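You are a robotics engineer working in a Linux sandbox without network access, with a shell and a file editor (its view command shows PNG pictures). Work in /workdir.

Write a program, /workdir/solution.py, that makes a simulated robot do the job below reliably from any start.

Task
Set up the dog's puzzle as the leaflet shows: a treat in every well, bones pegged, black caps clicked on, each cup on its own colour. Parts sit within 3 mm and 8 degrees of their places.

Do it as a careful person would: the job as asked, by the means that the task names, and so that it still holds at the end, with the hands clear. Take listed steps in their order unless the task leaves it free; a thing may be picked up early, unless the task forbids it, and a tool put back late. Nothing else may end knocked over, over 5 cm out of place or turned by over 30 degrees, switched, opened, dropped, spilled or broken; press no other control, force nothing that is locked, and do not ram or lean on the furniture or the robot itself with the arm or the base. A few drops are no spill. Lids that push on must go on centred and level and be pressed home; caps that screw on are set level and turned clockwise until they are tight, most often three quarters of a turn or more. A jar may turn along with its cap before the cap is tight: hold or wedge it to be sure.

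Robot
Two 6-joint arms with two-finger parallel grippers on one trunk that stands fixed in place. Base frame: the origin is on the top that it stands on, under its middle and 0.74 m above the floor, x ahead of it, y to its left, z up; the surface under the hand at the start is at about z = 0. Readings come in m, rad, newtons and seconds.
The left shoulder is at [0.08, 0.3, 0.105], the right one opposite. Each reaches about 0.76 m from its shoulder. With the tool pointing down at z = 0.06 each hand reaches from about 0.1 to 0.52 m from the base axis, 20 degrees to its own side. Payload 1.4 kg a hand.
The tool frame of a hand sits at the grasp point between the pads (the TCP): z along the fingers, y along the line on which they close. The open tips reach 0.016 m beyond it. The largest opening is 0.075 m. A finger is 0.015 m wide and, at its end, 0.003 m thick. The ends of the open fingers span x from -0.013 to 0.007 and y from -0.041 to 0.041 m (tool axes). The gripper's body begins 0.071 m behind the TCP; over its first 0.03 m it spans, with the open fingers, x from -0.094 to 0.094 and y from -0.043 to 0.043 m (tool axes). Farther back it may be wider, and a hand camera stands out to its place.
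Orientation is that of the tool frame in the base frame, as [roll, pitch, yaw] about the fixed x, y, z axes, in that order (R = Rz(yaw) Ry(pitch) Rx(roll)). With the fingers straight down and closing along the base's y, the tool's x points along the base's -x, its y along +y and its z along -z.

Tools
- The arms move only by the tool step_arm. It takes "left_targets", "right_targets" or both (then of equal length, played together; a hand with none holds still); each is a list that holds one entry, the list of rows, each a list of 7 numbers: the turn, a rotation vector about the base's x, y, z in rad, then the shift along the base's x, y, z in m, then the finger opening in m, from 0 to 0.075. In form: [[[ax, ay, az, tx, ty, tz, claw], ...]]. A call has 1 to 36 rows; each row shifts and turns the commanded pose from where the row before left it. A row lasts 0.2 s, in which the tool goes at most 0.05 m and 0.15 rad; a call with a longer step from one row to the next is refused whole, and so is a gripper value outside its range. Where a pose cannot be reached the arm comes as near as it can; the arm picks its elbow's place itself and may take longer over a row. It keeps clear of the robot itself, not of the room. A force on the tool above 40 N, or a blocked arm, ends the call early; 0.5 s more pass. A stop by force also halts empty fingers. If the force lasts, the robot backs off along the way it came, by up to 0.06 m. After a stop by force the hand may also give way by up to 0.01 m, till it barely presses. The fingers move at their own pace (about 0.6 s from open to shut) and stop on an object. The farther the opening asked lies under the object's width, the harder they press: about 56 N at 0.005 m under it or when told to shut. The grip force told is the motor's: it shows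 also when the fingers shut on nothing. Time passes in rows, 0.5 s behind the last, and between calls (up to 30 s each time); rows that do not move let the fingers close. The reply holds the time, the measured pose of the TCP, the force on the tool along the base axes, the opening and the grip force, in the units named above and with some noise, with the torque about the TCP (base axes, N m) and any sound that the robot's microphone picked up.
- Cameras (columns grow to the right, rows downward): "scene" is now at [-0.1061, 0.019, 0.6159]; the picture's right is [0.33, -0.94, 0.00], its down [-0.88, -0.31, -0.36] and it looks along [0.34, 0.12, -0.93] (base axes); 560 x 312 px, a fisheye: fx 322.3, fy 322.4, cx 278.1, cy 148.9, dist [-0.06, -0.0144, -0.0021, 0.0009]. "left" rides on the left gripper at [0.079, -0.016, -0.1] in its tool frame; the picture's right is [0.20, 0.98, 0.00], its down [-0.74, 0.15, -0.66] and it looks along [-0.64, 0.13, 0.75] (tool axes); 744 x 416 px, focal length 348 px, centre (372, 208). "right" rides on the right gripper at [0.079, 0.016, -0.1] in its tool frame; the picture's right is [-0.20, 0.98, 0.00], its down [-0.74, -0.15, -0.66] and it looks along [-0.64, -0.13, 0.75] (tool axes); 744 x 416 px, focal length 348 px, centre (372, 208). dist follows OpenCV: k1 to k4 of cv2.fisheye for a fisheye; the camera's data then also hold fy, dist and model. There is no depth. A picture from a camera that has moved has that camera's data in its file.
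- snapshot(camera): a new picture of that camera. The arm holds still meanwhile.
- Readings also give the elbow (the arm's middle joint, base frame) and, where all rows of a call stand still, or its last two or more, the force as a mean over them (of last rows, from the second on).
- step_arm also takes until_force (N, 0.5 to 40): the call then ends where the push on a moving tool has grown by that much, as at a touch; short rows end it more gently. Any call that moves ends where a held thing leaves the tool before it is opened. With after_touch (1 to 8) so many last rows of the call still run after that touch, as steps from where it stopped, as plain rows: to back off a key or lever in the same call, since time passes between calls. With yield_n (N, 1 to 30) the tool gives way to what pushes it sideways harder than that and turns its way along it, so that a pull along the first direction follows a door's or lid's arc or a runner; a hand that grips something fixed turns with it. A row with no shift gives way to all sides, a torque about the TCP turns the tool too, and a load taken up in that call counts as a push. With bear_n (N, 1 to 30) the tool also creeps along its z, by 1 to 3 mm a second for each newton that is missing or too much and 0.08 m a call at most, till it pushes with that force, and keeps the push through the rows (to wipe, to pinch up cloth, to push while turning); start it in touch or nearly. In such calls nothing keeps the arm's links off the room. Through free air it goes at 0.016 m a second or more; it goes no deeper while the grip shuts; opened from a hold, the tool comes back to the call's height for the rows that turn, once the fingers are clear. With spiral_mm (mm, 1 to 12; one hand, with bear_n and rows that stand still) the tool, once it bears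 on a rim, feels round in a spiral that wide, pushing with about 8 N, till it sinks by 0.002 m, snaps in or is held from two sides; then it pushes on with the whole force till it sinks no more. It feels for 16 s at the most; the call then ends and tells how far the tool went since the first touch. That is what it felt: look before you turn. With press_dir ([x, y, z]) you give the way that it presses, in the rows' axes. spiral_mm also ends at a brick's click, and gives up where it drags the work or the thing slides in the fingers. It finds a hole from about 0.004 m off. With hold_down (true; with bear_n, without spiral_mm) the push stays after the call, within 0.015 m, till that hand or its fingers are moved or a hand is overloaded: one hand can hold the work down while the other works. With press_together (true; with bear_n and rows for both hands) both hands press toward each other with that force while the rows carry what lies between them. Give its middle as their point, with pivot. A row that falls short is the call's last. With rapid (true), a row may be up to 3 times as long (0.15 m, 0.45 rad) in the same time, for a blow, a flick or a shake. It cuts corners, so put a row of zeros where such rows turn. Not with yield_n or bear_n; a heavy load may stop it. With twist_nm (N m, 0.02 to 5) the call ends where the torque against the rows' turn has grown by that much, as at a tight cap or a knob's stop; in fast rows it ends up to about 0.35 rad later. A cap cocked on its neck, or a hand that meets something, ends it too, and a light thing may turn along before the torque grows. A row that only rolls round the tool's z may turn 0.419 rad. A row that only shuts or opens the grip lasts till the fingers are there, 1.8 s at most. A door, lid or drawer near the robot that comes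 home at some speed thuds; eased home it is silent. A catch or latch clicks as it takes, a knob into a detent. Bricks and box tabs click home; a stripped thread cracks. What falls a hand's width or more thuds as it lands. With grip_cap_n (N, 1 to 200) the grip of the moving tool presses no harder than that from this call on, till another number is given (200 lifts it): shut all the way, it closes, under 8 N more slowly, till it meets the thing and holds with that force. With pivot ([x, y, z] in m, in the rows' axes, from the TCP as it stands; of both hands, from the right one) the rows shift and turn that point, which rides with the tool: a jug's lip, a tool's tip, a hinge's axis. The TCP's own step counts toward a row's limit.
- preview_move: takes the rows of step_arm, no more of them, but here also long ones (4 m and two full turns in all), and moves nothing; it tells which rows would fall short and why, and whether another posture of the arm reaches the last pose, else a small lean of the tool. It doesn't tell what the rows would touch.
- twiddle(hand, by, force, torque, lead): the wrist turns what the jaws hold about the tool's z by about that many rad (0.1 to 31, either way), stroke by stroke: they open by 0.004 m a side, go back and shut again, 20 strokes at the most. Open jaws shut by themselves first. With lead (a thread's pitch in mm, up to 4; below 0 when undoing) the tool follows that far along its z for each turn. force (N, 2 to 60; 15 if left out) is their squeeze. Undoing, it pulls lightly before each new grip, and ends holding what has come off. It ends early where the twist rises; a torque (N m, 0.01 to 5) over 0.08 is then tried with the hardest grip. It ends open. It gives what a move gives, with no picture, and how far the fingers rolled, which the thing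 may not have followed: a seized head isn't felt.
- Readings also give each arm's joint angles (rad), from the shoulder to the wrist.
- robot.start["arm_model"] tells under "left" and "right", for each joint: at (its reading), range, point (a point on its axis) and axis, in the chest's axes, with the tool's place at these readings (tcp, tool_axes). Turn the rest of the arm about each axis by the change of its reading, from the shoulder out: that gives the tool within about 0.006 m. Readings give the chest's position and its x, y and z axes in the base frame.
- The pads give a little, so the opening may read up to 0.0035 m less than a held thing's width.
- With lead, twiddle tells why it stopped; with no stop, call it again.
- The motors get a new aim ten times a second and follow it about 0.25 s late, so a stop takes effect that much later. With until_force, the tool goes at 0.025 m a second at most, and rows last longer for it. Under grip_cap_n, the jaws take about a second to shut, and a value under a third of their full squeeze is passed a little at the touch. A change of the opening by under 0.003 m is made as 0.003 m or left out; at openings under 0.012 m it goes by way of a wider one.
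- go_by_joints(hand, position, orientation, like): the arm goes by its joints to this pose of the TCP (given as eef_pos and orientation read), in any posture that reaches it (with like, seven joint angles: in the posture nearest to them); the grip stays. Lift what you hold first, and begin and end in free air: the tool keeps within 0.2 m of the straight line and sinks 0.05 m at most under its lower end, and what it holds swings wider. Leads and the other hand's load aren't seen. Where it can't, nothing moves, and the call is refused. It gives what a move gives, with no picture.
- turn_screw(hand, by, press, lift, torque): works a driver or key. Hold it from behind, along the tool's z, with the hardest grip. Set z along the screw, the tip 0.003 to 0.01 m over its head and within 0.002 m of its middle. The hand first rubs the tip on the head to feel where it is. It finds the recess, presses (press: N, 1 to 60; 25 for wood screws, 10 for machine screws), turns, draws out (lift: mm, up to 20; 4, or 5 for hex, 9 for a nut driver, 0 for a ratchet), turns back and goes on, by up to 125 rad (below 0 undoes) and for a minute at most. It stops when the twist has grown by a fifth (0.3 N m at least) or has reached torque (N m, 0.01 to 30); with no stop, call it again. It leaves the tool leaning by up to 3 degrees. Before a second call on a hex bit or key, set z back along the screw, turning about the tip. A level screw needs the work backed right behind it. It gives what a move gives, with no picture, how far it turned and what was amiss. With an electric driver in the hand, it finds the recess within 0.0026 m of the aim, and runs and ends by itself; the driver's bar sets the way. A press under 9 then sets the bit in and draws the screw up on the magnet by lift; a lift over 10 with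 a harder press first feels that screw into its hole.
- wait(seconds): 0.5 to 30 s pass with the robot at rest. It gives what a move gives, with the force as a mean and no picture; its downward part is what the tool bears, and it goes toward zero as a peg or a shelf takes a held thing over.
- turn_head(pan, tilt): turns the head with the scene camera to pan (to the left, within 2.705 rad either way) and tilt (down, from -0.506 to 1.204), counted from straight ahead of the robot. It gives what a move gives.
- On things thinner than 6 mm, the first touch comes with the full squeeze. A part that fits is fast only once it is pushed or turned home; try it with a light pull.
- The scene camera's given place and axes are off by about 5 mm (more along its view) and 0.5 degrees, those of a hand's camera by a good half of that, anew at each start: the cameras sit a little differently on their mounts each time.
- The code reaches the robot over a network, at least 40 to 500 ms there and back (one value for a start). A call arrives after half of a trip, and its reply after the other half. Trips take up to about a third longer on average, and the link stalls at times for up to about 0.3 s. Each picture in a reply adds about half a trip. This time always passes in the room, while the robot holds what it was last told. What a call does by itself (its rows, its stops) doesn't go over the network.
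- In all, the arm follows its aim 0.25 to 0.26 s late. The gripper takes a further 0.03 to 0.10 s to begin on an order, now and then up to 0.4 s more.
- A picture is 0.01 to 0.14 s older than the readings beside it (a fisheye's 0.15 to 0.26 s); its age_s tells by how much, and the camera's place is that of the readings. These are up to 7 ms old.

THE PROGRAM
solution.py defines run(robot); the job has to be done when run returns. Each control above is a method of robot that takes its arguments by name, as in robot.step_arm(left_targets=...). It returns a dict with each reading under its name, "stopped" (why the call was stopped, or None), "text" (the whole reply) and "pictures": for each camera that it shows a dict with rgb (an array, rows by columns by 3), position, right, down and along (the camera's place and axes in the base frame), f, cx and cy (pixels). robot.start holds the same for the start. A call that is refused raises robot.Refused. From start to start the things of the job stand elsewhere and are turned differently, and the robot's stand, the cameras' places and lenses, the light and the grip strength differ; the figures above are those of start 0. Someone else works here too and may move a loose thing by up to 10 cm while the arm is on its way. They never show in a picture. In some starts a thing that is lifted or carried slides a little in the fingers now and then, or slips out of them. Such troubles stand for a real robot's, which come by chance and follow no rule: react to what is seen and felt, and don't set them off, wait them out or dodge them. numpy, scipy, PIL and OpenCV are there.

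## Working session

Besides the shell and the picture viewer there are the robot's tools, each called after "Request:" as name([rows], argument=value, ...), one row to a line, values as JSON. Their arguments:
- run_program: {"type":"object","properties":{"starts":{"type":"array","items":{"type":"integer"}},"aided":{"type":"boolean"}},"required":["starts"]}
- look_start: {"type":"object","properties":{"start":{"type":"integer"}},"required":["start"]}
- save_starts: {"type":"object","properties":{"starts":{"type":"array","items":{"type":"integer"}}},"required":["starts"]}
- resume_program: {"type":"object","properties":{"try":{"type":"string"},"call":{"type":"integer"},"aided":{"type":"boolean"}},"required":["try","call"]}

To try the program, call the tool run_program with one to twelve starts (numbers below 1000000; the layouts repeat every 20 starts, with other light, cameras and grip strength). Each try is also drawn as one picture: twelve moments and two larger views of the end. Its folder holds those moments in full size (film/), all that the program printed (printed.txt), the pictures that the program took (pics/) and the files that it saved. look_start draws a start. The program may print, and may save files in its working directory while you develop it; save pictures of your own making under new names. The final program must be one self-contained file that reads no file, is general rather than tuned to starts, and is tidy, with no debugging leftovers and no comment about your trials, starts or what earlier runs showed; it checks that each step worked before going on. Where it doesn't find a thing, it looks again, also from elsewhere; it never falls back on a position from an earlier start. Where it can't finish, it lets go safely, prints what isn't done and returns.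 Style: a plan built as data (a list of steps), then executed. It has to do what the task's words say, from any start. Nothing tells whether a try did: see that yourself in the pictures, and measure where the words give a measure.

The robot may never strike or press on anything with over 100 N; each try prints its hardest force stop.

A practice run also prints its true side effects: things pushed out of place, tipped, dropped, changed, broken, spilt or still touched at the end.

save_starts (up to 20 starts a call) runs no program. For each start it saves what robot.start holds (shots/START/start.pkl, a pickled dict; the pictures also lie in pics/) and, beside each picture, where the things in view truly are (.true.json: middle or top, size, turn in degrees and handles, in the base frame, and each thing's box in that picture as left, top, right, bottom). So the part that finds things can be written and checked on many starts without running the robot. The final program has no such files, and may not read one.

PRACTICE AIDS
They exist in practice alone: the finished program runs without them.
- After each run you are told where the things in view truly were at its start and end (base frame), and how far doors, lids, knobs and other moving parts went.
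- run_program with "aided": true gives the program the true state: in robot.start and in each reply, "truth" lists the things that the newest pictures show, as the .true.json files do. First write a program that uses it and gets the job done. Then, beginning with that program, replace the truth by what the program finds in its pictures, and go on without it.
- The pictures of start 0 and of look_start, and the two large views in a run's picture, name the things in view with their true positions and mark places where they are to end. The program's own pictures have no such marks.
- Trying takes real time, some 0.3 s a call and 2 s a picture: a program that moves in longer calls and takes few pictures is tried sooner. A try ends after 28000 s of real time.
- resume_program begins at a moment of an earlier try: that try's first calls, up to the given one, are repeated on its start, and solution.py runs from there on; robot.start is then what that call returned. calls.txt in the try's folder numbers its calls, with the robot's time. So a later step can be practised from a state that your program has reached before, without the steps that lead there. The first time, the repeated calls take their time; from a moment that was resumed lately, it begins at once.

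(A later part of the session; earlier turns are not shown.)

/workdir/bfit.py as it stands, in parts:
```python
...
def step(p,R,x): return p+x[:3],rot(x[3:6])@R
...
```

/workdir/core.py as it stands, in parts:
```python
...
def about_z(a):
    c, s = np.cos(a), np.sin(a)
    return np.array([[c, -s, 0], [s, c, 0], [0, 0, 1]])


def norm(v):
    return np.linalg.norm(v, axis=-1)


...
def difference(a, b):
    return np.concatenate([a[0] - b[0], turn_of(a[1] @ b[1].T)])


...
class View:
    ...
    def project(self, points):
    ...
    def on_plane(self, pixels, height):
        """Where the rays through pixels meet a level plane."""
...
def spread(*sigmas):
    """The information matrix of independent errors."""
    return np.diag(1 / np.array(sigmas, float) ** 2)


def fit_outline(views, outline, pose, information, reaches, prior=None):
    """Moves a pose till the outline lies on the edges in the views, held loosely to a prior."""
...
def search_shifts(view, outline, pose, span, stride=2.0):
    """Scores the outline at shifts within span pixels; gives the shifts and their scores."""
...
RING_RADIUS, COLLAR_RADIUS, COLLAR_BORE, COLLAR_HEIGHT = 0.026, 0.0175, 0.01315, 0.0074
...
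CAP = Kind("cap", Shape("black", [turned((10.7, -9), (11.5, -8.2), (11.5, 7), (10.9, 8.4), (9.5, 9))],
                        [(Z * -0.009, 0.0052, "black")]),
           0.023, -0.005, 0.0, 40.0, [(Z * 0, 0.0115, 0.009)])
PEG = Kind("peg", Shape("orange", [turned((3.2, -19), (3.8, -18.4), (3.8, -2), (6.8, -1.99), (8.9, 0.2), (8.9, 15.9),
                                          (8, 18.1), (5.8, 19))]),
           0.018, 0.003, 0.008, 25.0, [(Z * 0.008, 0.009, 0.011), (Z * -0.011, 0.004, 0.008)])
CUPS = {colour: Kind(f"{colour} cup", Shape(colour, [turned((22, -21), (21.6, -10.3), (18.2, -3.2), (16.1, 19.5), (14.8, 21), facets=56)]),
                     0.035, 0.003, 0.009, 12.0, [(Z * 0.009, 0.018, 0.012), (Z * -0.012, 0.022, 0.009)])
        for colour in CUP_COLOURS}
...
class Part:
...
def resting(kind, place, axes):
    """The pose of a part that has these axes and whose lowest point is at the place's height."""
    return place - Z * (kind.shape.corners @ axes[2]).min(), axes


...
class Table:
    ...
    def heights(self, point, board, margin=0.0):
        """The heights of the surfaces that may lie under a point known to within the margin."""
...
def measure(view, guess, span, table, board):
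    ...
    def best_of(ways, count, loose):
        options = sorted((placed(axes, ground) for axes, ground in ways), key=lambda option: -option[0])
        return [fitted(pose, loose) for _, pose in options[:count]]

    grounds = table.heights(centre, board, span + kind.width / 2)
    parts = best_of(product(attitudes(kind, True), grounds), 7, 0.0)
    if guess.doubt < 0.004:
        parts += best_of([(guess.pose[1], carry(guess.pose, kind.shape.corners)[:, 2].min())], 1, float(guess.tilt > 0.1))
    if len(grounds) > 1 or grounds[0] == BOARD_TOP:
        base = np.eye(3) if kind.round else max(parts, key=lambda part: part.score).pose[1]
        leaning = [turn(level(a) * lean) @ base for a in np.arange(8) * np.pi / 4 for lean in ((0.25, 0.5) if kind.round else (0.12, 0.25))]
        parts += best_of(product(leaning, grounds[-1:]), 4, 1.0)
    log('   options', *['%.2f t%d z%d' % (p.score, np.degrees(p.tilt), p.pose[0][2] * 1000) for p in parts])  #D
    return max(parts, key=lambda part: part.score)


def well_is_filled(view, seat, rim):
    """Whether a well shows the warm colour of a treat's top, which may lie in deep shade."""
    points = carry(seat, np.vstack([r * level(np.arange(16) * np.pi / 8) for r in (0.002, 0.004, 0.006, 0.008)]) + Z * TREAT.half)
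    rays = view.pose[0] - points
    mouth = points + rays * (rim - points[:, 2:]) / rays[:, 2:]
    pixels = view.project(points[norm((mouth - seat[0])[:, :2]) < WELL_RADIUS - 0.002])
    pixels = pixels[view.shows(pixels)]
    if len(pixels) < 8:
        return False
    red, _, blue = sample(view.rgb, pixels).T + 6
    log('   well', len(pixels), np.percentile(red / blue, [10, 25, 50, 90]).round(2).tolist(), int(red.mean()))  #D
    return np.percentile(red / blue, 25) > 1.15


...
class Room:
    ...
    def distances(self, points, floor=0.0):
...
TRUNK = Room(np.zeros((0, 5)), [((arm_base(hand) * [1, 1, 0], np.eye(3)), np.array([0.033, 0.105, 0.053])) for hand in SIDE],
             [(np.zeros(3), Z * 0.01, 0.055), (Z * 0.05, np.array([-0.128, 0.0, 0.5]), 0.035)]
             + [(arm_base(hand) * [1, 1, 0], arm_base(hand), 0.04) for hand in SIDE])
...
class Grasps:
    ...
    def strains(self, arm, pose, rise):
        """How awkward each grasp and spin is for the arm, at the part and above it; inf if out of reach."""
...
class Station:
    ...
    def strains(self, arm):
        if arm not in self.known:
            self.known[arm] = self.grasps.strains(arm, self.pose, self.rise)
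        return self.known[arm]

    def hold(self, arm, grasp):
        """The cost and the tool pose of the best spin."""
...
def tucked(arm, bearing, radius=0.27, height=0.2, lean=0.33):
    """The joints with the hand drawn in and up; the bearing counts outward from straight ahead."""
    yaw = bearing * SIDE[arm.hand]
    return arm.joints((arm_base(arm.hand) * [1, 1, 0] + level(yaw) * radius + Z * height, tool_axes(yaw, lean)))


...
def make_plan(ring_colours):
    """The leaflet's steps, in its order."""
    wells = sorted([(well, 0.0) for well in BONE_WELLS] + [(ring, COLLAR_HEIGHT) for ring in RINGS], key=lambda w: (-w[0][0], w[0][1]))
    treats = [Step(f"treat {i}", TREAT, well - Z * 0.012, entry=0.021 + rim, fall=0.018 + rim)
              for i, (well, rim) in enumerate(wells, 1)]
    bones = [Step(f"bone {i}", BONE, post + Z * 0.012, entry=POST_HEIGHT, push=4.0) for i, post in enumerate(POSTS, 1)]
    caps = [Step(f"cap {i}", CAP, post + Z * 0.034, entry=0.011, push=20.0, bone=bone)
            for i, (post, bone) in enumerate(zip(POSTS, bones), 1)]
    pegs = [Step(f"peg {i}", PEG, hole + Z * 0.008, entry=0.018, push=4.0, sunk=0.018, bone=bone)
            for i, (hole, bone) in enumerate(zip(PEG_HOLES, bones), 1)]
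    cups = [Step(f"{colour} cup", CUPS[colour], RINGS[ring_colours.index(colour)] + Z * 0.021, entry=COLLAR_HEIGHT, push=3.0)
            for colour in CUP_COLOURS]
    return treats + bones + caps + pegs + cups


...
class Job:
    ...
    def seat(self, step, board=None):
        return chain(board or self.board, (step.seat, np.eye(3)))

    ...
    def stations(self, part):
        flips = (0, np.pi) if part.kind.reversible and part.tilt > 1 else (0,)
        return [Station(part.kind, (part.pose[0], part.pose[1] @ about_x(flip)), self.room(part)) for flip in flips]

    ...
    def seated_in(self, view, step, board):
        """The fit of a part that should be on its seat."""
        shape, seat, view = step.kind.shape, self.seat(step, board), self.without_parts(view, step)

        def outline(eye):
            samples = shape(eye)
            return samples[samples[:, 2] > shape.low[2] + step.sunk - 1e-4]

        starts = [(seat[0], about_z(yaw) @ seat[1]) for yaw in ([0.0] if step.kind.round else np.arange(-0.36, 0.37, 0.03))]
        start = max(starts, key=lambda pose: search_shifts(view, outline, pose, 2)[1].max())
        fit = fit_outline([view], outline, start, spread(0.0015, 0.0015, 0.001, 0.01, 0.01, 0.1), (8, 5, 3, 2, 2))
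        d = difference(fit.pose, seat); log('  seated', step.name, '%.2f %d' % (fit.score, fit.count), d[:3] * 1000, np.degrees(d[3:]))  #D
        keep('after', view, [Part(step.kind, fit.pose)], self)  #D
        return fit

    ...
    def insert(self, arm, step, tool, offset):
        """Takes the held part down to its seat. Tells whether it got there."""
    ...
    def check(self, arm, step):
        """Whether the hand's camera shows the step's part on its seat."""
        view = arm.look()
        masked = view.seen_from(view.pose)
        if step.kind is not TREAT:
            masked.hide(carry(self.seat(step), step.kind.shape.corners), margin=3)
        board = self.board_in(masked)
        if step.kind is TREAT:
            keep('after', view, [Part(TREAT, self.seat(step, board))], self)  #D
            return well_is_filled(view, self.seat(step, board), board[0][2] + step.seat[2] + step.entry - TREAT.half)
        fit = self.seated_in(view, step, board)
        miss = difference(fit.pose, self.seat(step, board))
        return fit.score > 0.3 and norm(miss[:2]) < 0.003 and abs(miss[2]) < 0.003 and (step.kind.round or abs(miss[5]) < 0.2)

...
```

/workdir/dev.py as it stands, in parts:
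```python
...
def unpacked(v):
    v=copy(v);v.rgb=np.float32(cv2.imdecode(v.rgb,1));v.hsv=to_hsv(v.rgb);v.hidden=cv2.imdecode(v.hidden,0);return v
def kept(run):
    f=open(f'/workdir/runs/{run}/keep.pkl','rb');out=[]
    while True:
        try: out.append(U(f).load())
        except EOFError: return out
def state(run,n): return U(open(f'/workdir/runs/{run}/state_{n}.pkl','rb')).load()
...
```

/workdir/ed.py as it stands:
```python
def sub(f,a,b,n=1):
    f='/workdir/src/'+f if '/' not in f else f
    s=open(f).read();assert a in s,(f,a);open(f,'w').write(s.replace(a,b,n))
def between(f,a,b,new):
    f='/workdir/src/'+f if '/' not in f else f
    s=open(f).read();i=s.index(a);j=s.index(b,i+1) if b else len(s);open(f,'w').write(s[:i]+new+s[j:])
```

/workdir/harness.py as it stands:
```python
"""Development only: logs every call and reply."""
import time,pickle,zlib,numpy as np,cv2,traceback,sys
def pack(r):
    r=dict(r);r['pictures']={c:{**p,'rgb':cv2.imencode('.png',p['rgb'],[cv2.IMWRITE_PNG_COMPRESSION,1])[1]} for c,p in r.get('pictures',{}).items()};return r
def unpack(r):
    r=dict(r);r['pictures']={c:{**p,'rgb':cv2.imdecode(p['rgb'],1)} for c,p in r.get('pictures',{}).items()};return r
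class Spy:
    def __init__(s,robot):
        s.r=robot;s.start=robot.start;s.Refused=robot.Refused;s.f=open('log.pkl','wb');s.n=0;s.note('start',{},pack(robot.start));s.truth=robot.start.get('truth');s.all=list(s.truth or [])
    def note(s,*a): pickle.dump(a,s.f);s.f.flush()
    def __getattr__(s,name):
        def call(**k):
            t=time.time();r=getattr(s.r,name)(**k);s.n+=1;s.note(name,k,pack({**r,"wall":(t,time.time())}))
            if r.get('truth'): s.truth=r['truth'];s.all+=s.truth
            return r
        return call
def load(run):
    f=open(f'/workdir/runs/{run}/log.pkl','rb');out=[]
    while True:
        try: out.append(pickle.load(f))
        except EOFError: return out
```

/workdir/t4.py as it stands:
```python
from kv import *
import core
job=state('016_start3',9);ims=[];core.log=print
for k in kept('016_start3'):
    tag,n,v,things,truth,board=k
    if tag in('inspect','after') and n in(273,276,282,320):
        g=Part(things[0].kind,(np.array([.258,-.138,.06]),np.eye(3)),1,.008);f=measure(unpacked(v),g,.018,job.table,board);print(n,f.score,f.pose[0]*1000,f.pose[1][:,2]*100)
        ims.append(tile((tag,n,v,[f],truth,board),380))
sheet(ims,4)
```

View /workdir/v/b.png

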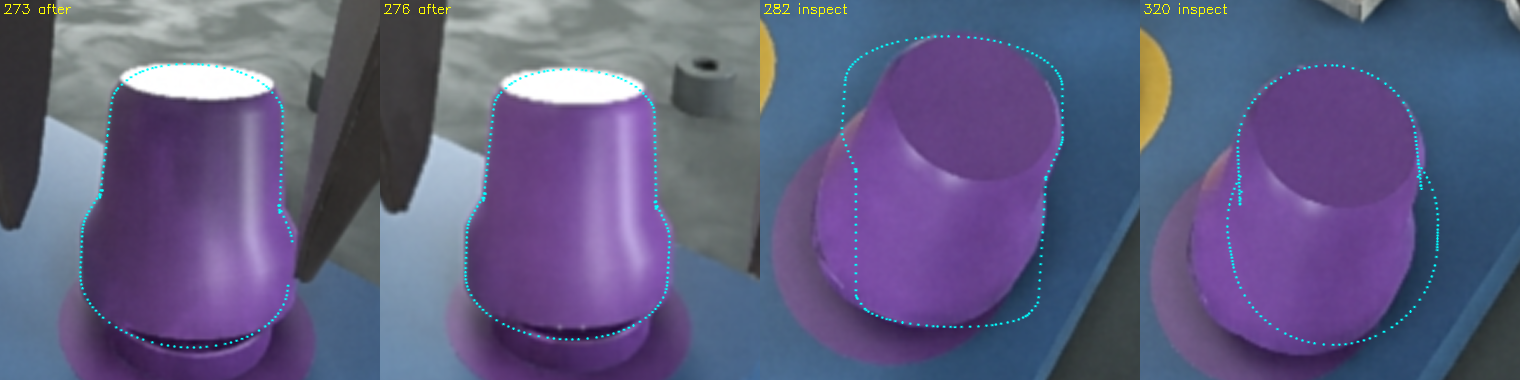

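```bash
cd /workdir && cat > /tmp/e6.py <<'E'
import sys,re;sys.path.insert(0,'/workdir')
from ed import *
sub('d_survey.py','best_of(product(leaning, grounds[-1:]), 4, 1.0)','best_of(product(leaning, grounds), 5, 1.0)')
sub('d_survey.py','25) > 1.15','25) > 1.3')
between('g_job.py','''        starts = [(seat[0]''','''        d = difference(fit.pose, seat)''','''        if step.kind.round:
            shifts, scores = search_shifts(view, outline, seat, 24)
            start = view.on_plane(view.project(seat[0]) + shifts[scores.argmax()], seat[0][2]), seat[1]
        else:
            start = max(((seat[0], about_z(yaw) @ seat[1]) for yaw in np.arange(-0.36, 0.37, 0.03)),
                        key=lambda pose: search_shifts(view, outline, pose, 2)[1].max())
        fit = fit_outline([view], outline, start, spread(0.002, 0.002, 0.001, 0.01, 0.01, 0.1), (8, 5, 3, 2, 2))
''')
sub('g_job.py','''        return fit.score > 0.3 and norm(miss[:2]) < 0.003 and abs(miss[2]) < 0.003 and (step.kind.round or abs(miss[5]) < 0.2)''','''        return fit.score > 0.25 and norm(miss[:2]) < 0.004 and abs(miss[2]) < 0.0035 and (step.kind.round or abs(miss[5]) < 0.25)''')
sub('g_job.py','entry=COLLAR_HEIGHT, push=3.0)','entry=COLLAR_HEIGHT, push=3.0, sunk=0.005)')
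sub('g_job.py','hole + Z * 0.008, entry=0.018','hole + Z * 0.0075, entry=0.0185')
E
python3 /tmp/e6.py && ./build.sh && python3 t4.py | grep -v options && cat > ck.py <<'E'
from dev import *
import glob,core
np.set_printoptions(precision=1)
for run in sys.argv[1:]:
    N=[int(f.split('_')[-1][:-4]) for f in glob.glob(f'runs/{run}/state_*')];B=None
    for tag,n,v,things,truth,board in kept(run):
        if tag=='board': B=things[0][1]
        if tag=='after' and things[0].kind in (*CUPS.values(),PEG):
            job=state(run,max(i for i in N if i<=n));kind=things[0].kind;step=[s for s in job.plan if s.kind is kind and not s.done][0];step.sunk=step.sunk or .005
            core.log=lambda *a:print(n,*a[1:4]);job.seated_in(unpacked(v),step,B)
E
python3 ck.py 016_start{2,3}; cat > nb.py <<'E'
"""near-base feasibility map"""
from dev import *
import core
job=state('016_start2',9)
for a in job.arms: a.q=tucked(a,2.35,.3,.21)
job.loose=[];job.table.columns=[]
def feas(kind,x,y,axes=np.eye(3)):
    g=job.table.heights(np.array([x,y,0]),job.board)[0];p=Part(kind,resting(kind,np.array([x,y,g]),axes),1,.002)
    out=[]
    for a in job.arms:
        c=np.inf
        for s in job.stations(p):
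            for g in np.argsort(s.strains(a).min(1)+s.grasps.costs):
                if s.strains(a)[g].min()+s.grasps.costs[g]>=c: break
                c=min(c,s.hold(a,g)[0]+s.grasps.costs[g])
        out.append(c)
    return out
if __name__=='__main__':
  ys=np.arange(-.04,-.52,-.02)
  print('   ',' '.join('%4d'%(y*1000) for y in ys))
  for x in np.arange(.2,0,-.02):
    print('%3d'%(x*1000+.5),' '.join('   #' if TRUNK.distances(np.array([[x,y,.01]]),floor=-1)[0]<.01 else '   .' if min(c)>50 else '%3.1f%s'%(min(max(min(c),0),9.9),'lr'[np.argmin(c)]) for y in ys for c in [feas(CAP,x,y)]))
E
python3 nb.py
```

```text
273 0.37599539242214813 [ 260.73 -141.91   63.3 ] [ 1.99 -0.22 99.98]
276 0.4278625708959403 [ 262.18 -140.39   64.74] [ 3.31  1.05 99.94]
282 0.5154789192067014 [ 257.66 -142.96   68.08] [ 11.59 -17.85  97.71]
320 0.5147929784058383 [ 257.18 -142.15   67.56] [ 12.26 -18.83  97.44]
160 peg 1 0.29 63 [-0.4  0.4 -1.1]
185 peg 2 0.37 65 [ 0.5  0.1 -1.7]
203 purple cup 0.63 109 [0.  0.9 1.4]
226 yellow cup 0.62 109 [-0.5 -0.5  1.7]
244 red cup 0.56 109 [0.3 0.4 1.2]
261 green cup 0.50 105 [0.2 0.7 0.9]
229 peg 1 0.65 64 [-0.2  0.8 -1. ]
250 peg 2 0.65 64 [ 0.   0.4 -1.8]
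273 purple cup 0.30 101 [ 2.7 -1.4  0.7]
276 purple cup 0.34 105 [ 10.1 -11.9   2.8]
     -40  -60  -79  -99 -120 -139 -159 -180 -199 -219 -239 -259 -279 -299 -319 -339 -359 -379 -399 -419 -439 -459 -479 -499
200 0.1r 0.1r 0.2r 0.2r 0.2r 0.1r 0.1r 0.0r 0.0r 0.0r 0.1r 0.1r 0.0r 0.1r 0.0r 0.1r 0.1r 0.0r 0.0r 0.0r 0.0r 0.0r 0.0r 0.0r
180    .    . 1.1l 1.0r 1.0r 0.9l 1.9l 2.1l    .    .    .    .    .    .    .    .    .    .    . 0.2r 0.0r 0.0r 0.0r 0.0r
160 0.0l 0.0l 0.0r 0.0r 0.0r 0.0r 0.0r 0.0r 0.1r 0.2r 0.4l 1.0l 1.7l 2.7l    . 2.2r 0.6r 0.2r 0.1r 0.0r 0.0r 0.0r 0.0r 0.0r
140 0.0l 0.0l 0.0l 0.0r 0.0r 0.0l 0.0l 0.1r 0.1l 0.2l 0.6l 0.6l 1.3l    .    .    .    . 0.6r 0.2r 0.1r 0.0r 0.0r 0.0r 0.0r
120 0.0r 0.0r 0.0r 0.0r 0.0r 0.0l 0.1l 0.1r 0.5r 0.9l 1.8l 2.1l 3.7l    .    .    .    . 2.0r 0.5r 0.1r 0.1r 0.0r 0.0r 0.0r
100 0.0r 0.0r 0.0r 0.0r 0.0r 0.0l 0.1l 0.2l    #    #    #    #    #    #    #    #    #    #    # 0.5r 0.2r 0.0r 0.0r 0.0r
 80 0.2r 0.0l 0.0l 0.0l 0.0l 0.0l 0.1l 1.5r    #    #    #    #    #    #    #    #    #    #    # 1.5r 0.2r 0.1r 0.0r 0.0r
 60 0.5r 0.3r 0.0l 0.0l 0.0l 0.0l 0.1l    .    #    #    #    #    #    #    #    #    #    #    # 1.8r 0.4r 0.0r 0.0r 0.0r
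 40    # 0.6r 0.3r 0.0l 0.0l 0.0l 0.1l    .    #    #    #    #    #    #    #    #    #    #    # 1.5r 0.2r 0.1r 0.0r 0.0r
 20    #    # 0.6l 0.2l 0.0l 0.1r 0.2r 0.2l    #    #    #    #    #    #    #    #    #    #    # 0.5r 0.2r 0.0r 0.0r 0.0r
```

```bash
cd /workdir; ls; wc -l src/*; cat build.sh; cat solution.py; cat dev.py
```

```text
X.pkl
__pycache__
bd.py
bfit.py
build.sh
bund.py
cam.py
ck.py
core.py
crop.py
dev.py
dim2.py
dims.py
ed.py
err.py
err2.py
ffit.py
harness.py
jd.py
k0.py
k1.py
kin.py
kv.py
lk.py
mont.py
nb.py
pics
rm.py
runs
shots
show.py
sl.py
solution.py
src
start0
surv.py
surv2.py
sv.py
t.py
t2.py
t3.py
t4.py
tab.py
tm.py
v
wr.py
x_close.py
x_survey.py
   193 src/a_geometry.py
   313 src/b_vision.py
   136 src/bb_shapes.py
   235 src/c_arm.py
   363 src/d_survey.py
    72 src/e_room.py
   196 src/f_moves.py
   559 src/g_job.py
  2067 total
#!/bin/bash
cd /workdir; cat $(LC_ALL=C ls src/*.py) > core.py
import sys;sys.path.insert(0,'/workdir')
import dev
def only(plan):
    del plan[:7]
    return plan
def run(robot): dev.run(robot,only=only)
"""Development only."""
import sys,os,pickle,time,json,traceback
import core
from core import *
from harness import Spy
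np.set_printoptions(precision=1,suppress=True,linewidth=170)
KINDS={k.name:k for k in KIT}
def kind_of(t):
    n=t['name'].split();return CUPS.get(n[0]) if n[-1]=='cup' else dict(treat=TREAT,paddle=BONE,cap=CAP,peg=PEG).get(n[-1])
class P(pickle.Pickler):
    def persistent_id(s,o):
        if isinstance(o,Kind): return 'k'+o.name
        if isinstance(o,Shape): return 's'+[k for k in KIT if k.shape is o][0].name
        if isinstance(o,Spy): return 'robot'
        if callable(o) and getattr(o,'__name__','')=='outline': return 'outline'
class U(pickle.Unpickler):
    robot=None
    def persistent_load(s,i):
        return KINDS[i[1:]] if i[0]=='k' else KINDS[i[1:]].shape if i[0]=='s' else s.robot if i=='robot' else board_outline(['green','red','yellow','purple'])
def packed(v):
    v=copy(v);v.rgb=cv2.imencode('.png',np.uint8(v.rgb+.5),[cv2.IMWRITE_PNG_COMPRESSION,1])[1];v.hsv=None;v.hidden=cv2.imencode('.png',v.hidden)[1];return v
def unpacked(v):
    v=copy(v);v.rgb=np.float32(cv2.imdecode(v.rgb,1));v.hsv=to_hsv(v.rgb);v.hidden=cv2.imdecode(v.hidden,0);return v
def kept(run):
    f=open(f'/workdir/runs/{run}/keep.pkl','rb');out=[]
    while True:
        try: out.append(U(f).load())
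        except EOFError: return out
def state(run,n): return U(open(f'/workdir/runs/{run}/state_{n}.pkl','rb')).load()
def run(robot,resume=None,only=None,main=None,LIMIT=2700):
    T0=time.time()
    robot=Spy(robot);lf=open('log.txt','w');kf=open('keep.pkl','wb')
    def log(*a): print('[%d]'%robot.n,*a,file=lf,flush=True)
    def keep(tag,view,things,job):
        if time.time()-T0>LIMIT: print('dev time limit');raise SystemExit
        if tag=='step':
            log('==',view.name,'cpu %d'%time.process_time());P(open(f'state_{robot.n}.pkl','wb')).dump(job);return
        P(kf).dump((tag,robot.n,packed(view),[copy(t) for t in things],robot.truth,job.board));kf.flush()
        if tag in('inspect','held','after') and robot.truth:
            p=things[0];T=[t for t in robot.truth if kind_of(t) is p.kind]
            if T:
                c=carry(p.pose,-X*.01*(p.kind is BONE));t=min(T,key=lambda t:norm(c-t['centre']))
                log('    truth-found',(np.array(t['centre'])-c)*1000,'tilt',t['tilt'],*(['yaw %.1f'%np.degrees(wrap(np.radians(t['yaw']+90)-heading(p.pose[1][:,0])))] if p.kind is BONE else []))
    core.log=log;core.keep=keep;core.print=lambda *a:(print(*a),log('!!',*a))
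    if resume:
        u=U(open(f'/workdir/runs/{resume[0]}/state_{resume[1]}.pkl','rb'));u.robot=robot;job=u.load();robot.n=resume[1]
    else: job=Job(robot)
    if only:
        mp=core.make_plan
        if job.plan: only(job.plan)
        core.make_plan=lambda c:only(mp(c))
    try: (main or Job.run)(job)
    except SystemExit: pass
    finally: log('end cpu %d'%time.process_time());print('calls',robot.n,'cpu',int(time.process_time()),'MB',__import__('resource').getrusage(0).ru_maxrss//1024)
```

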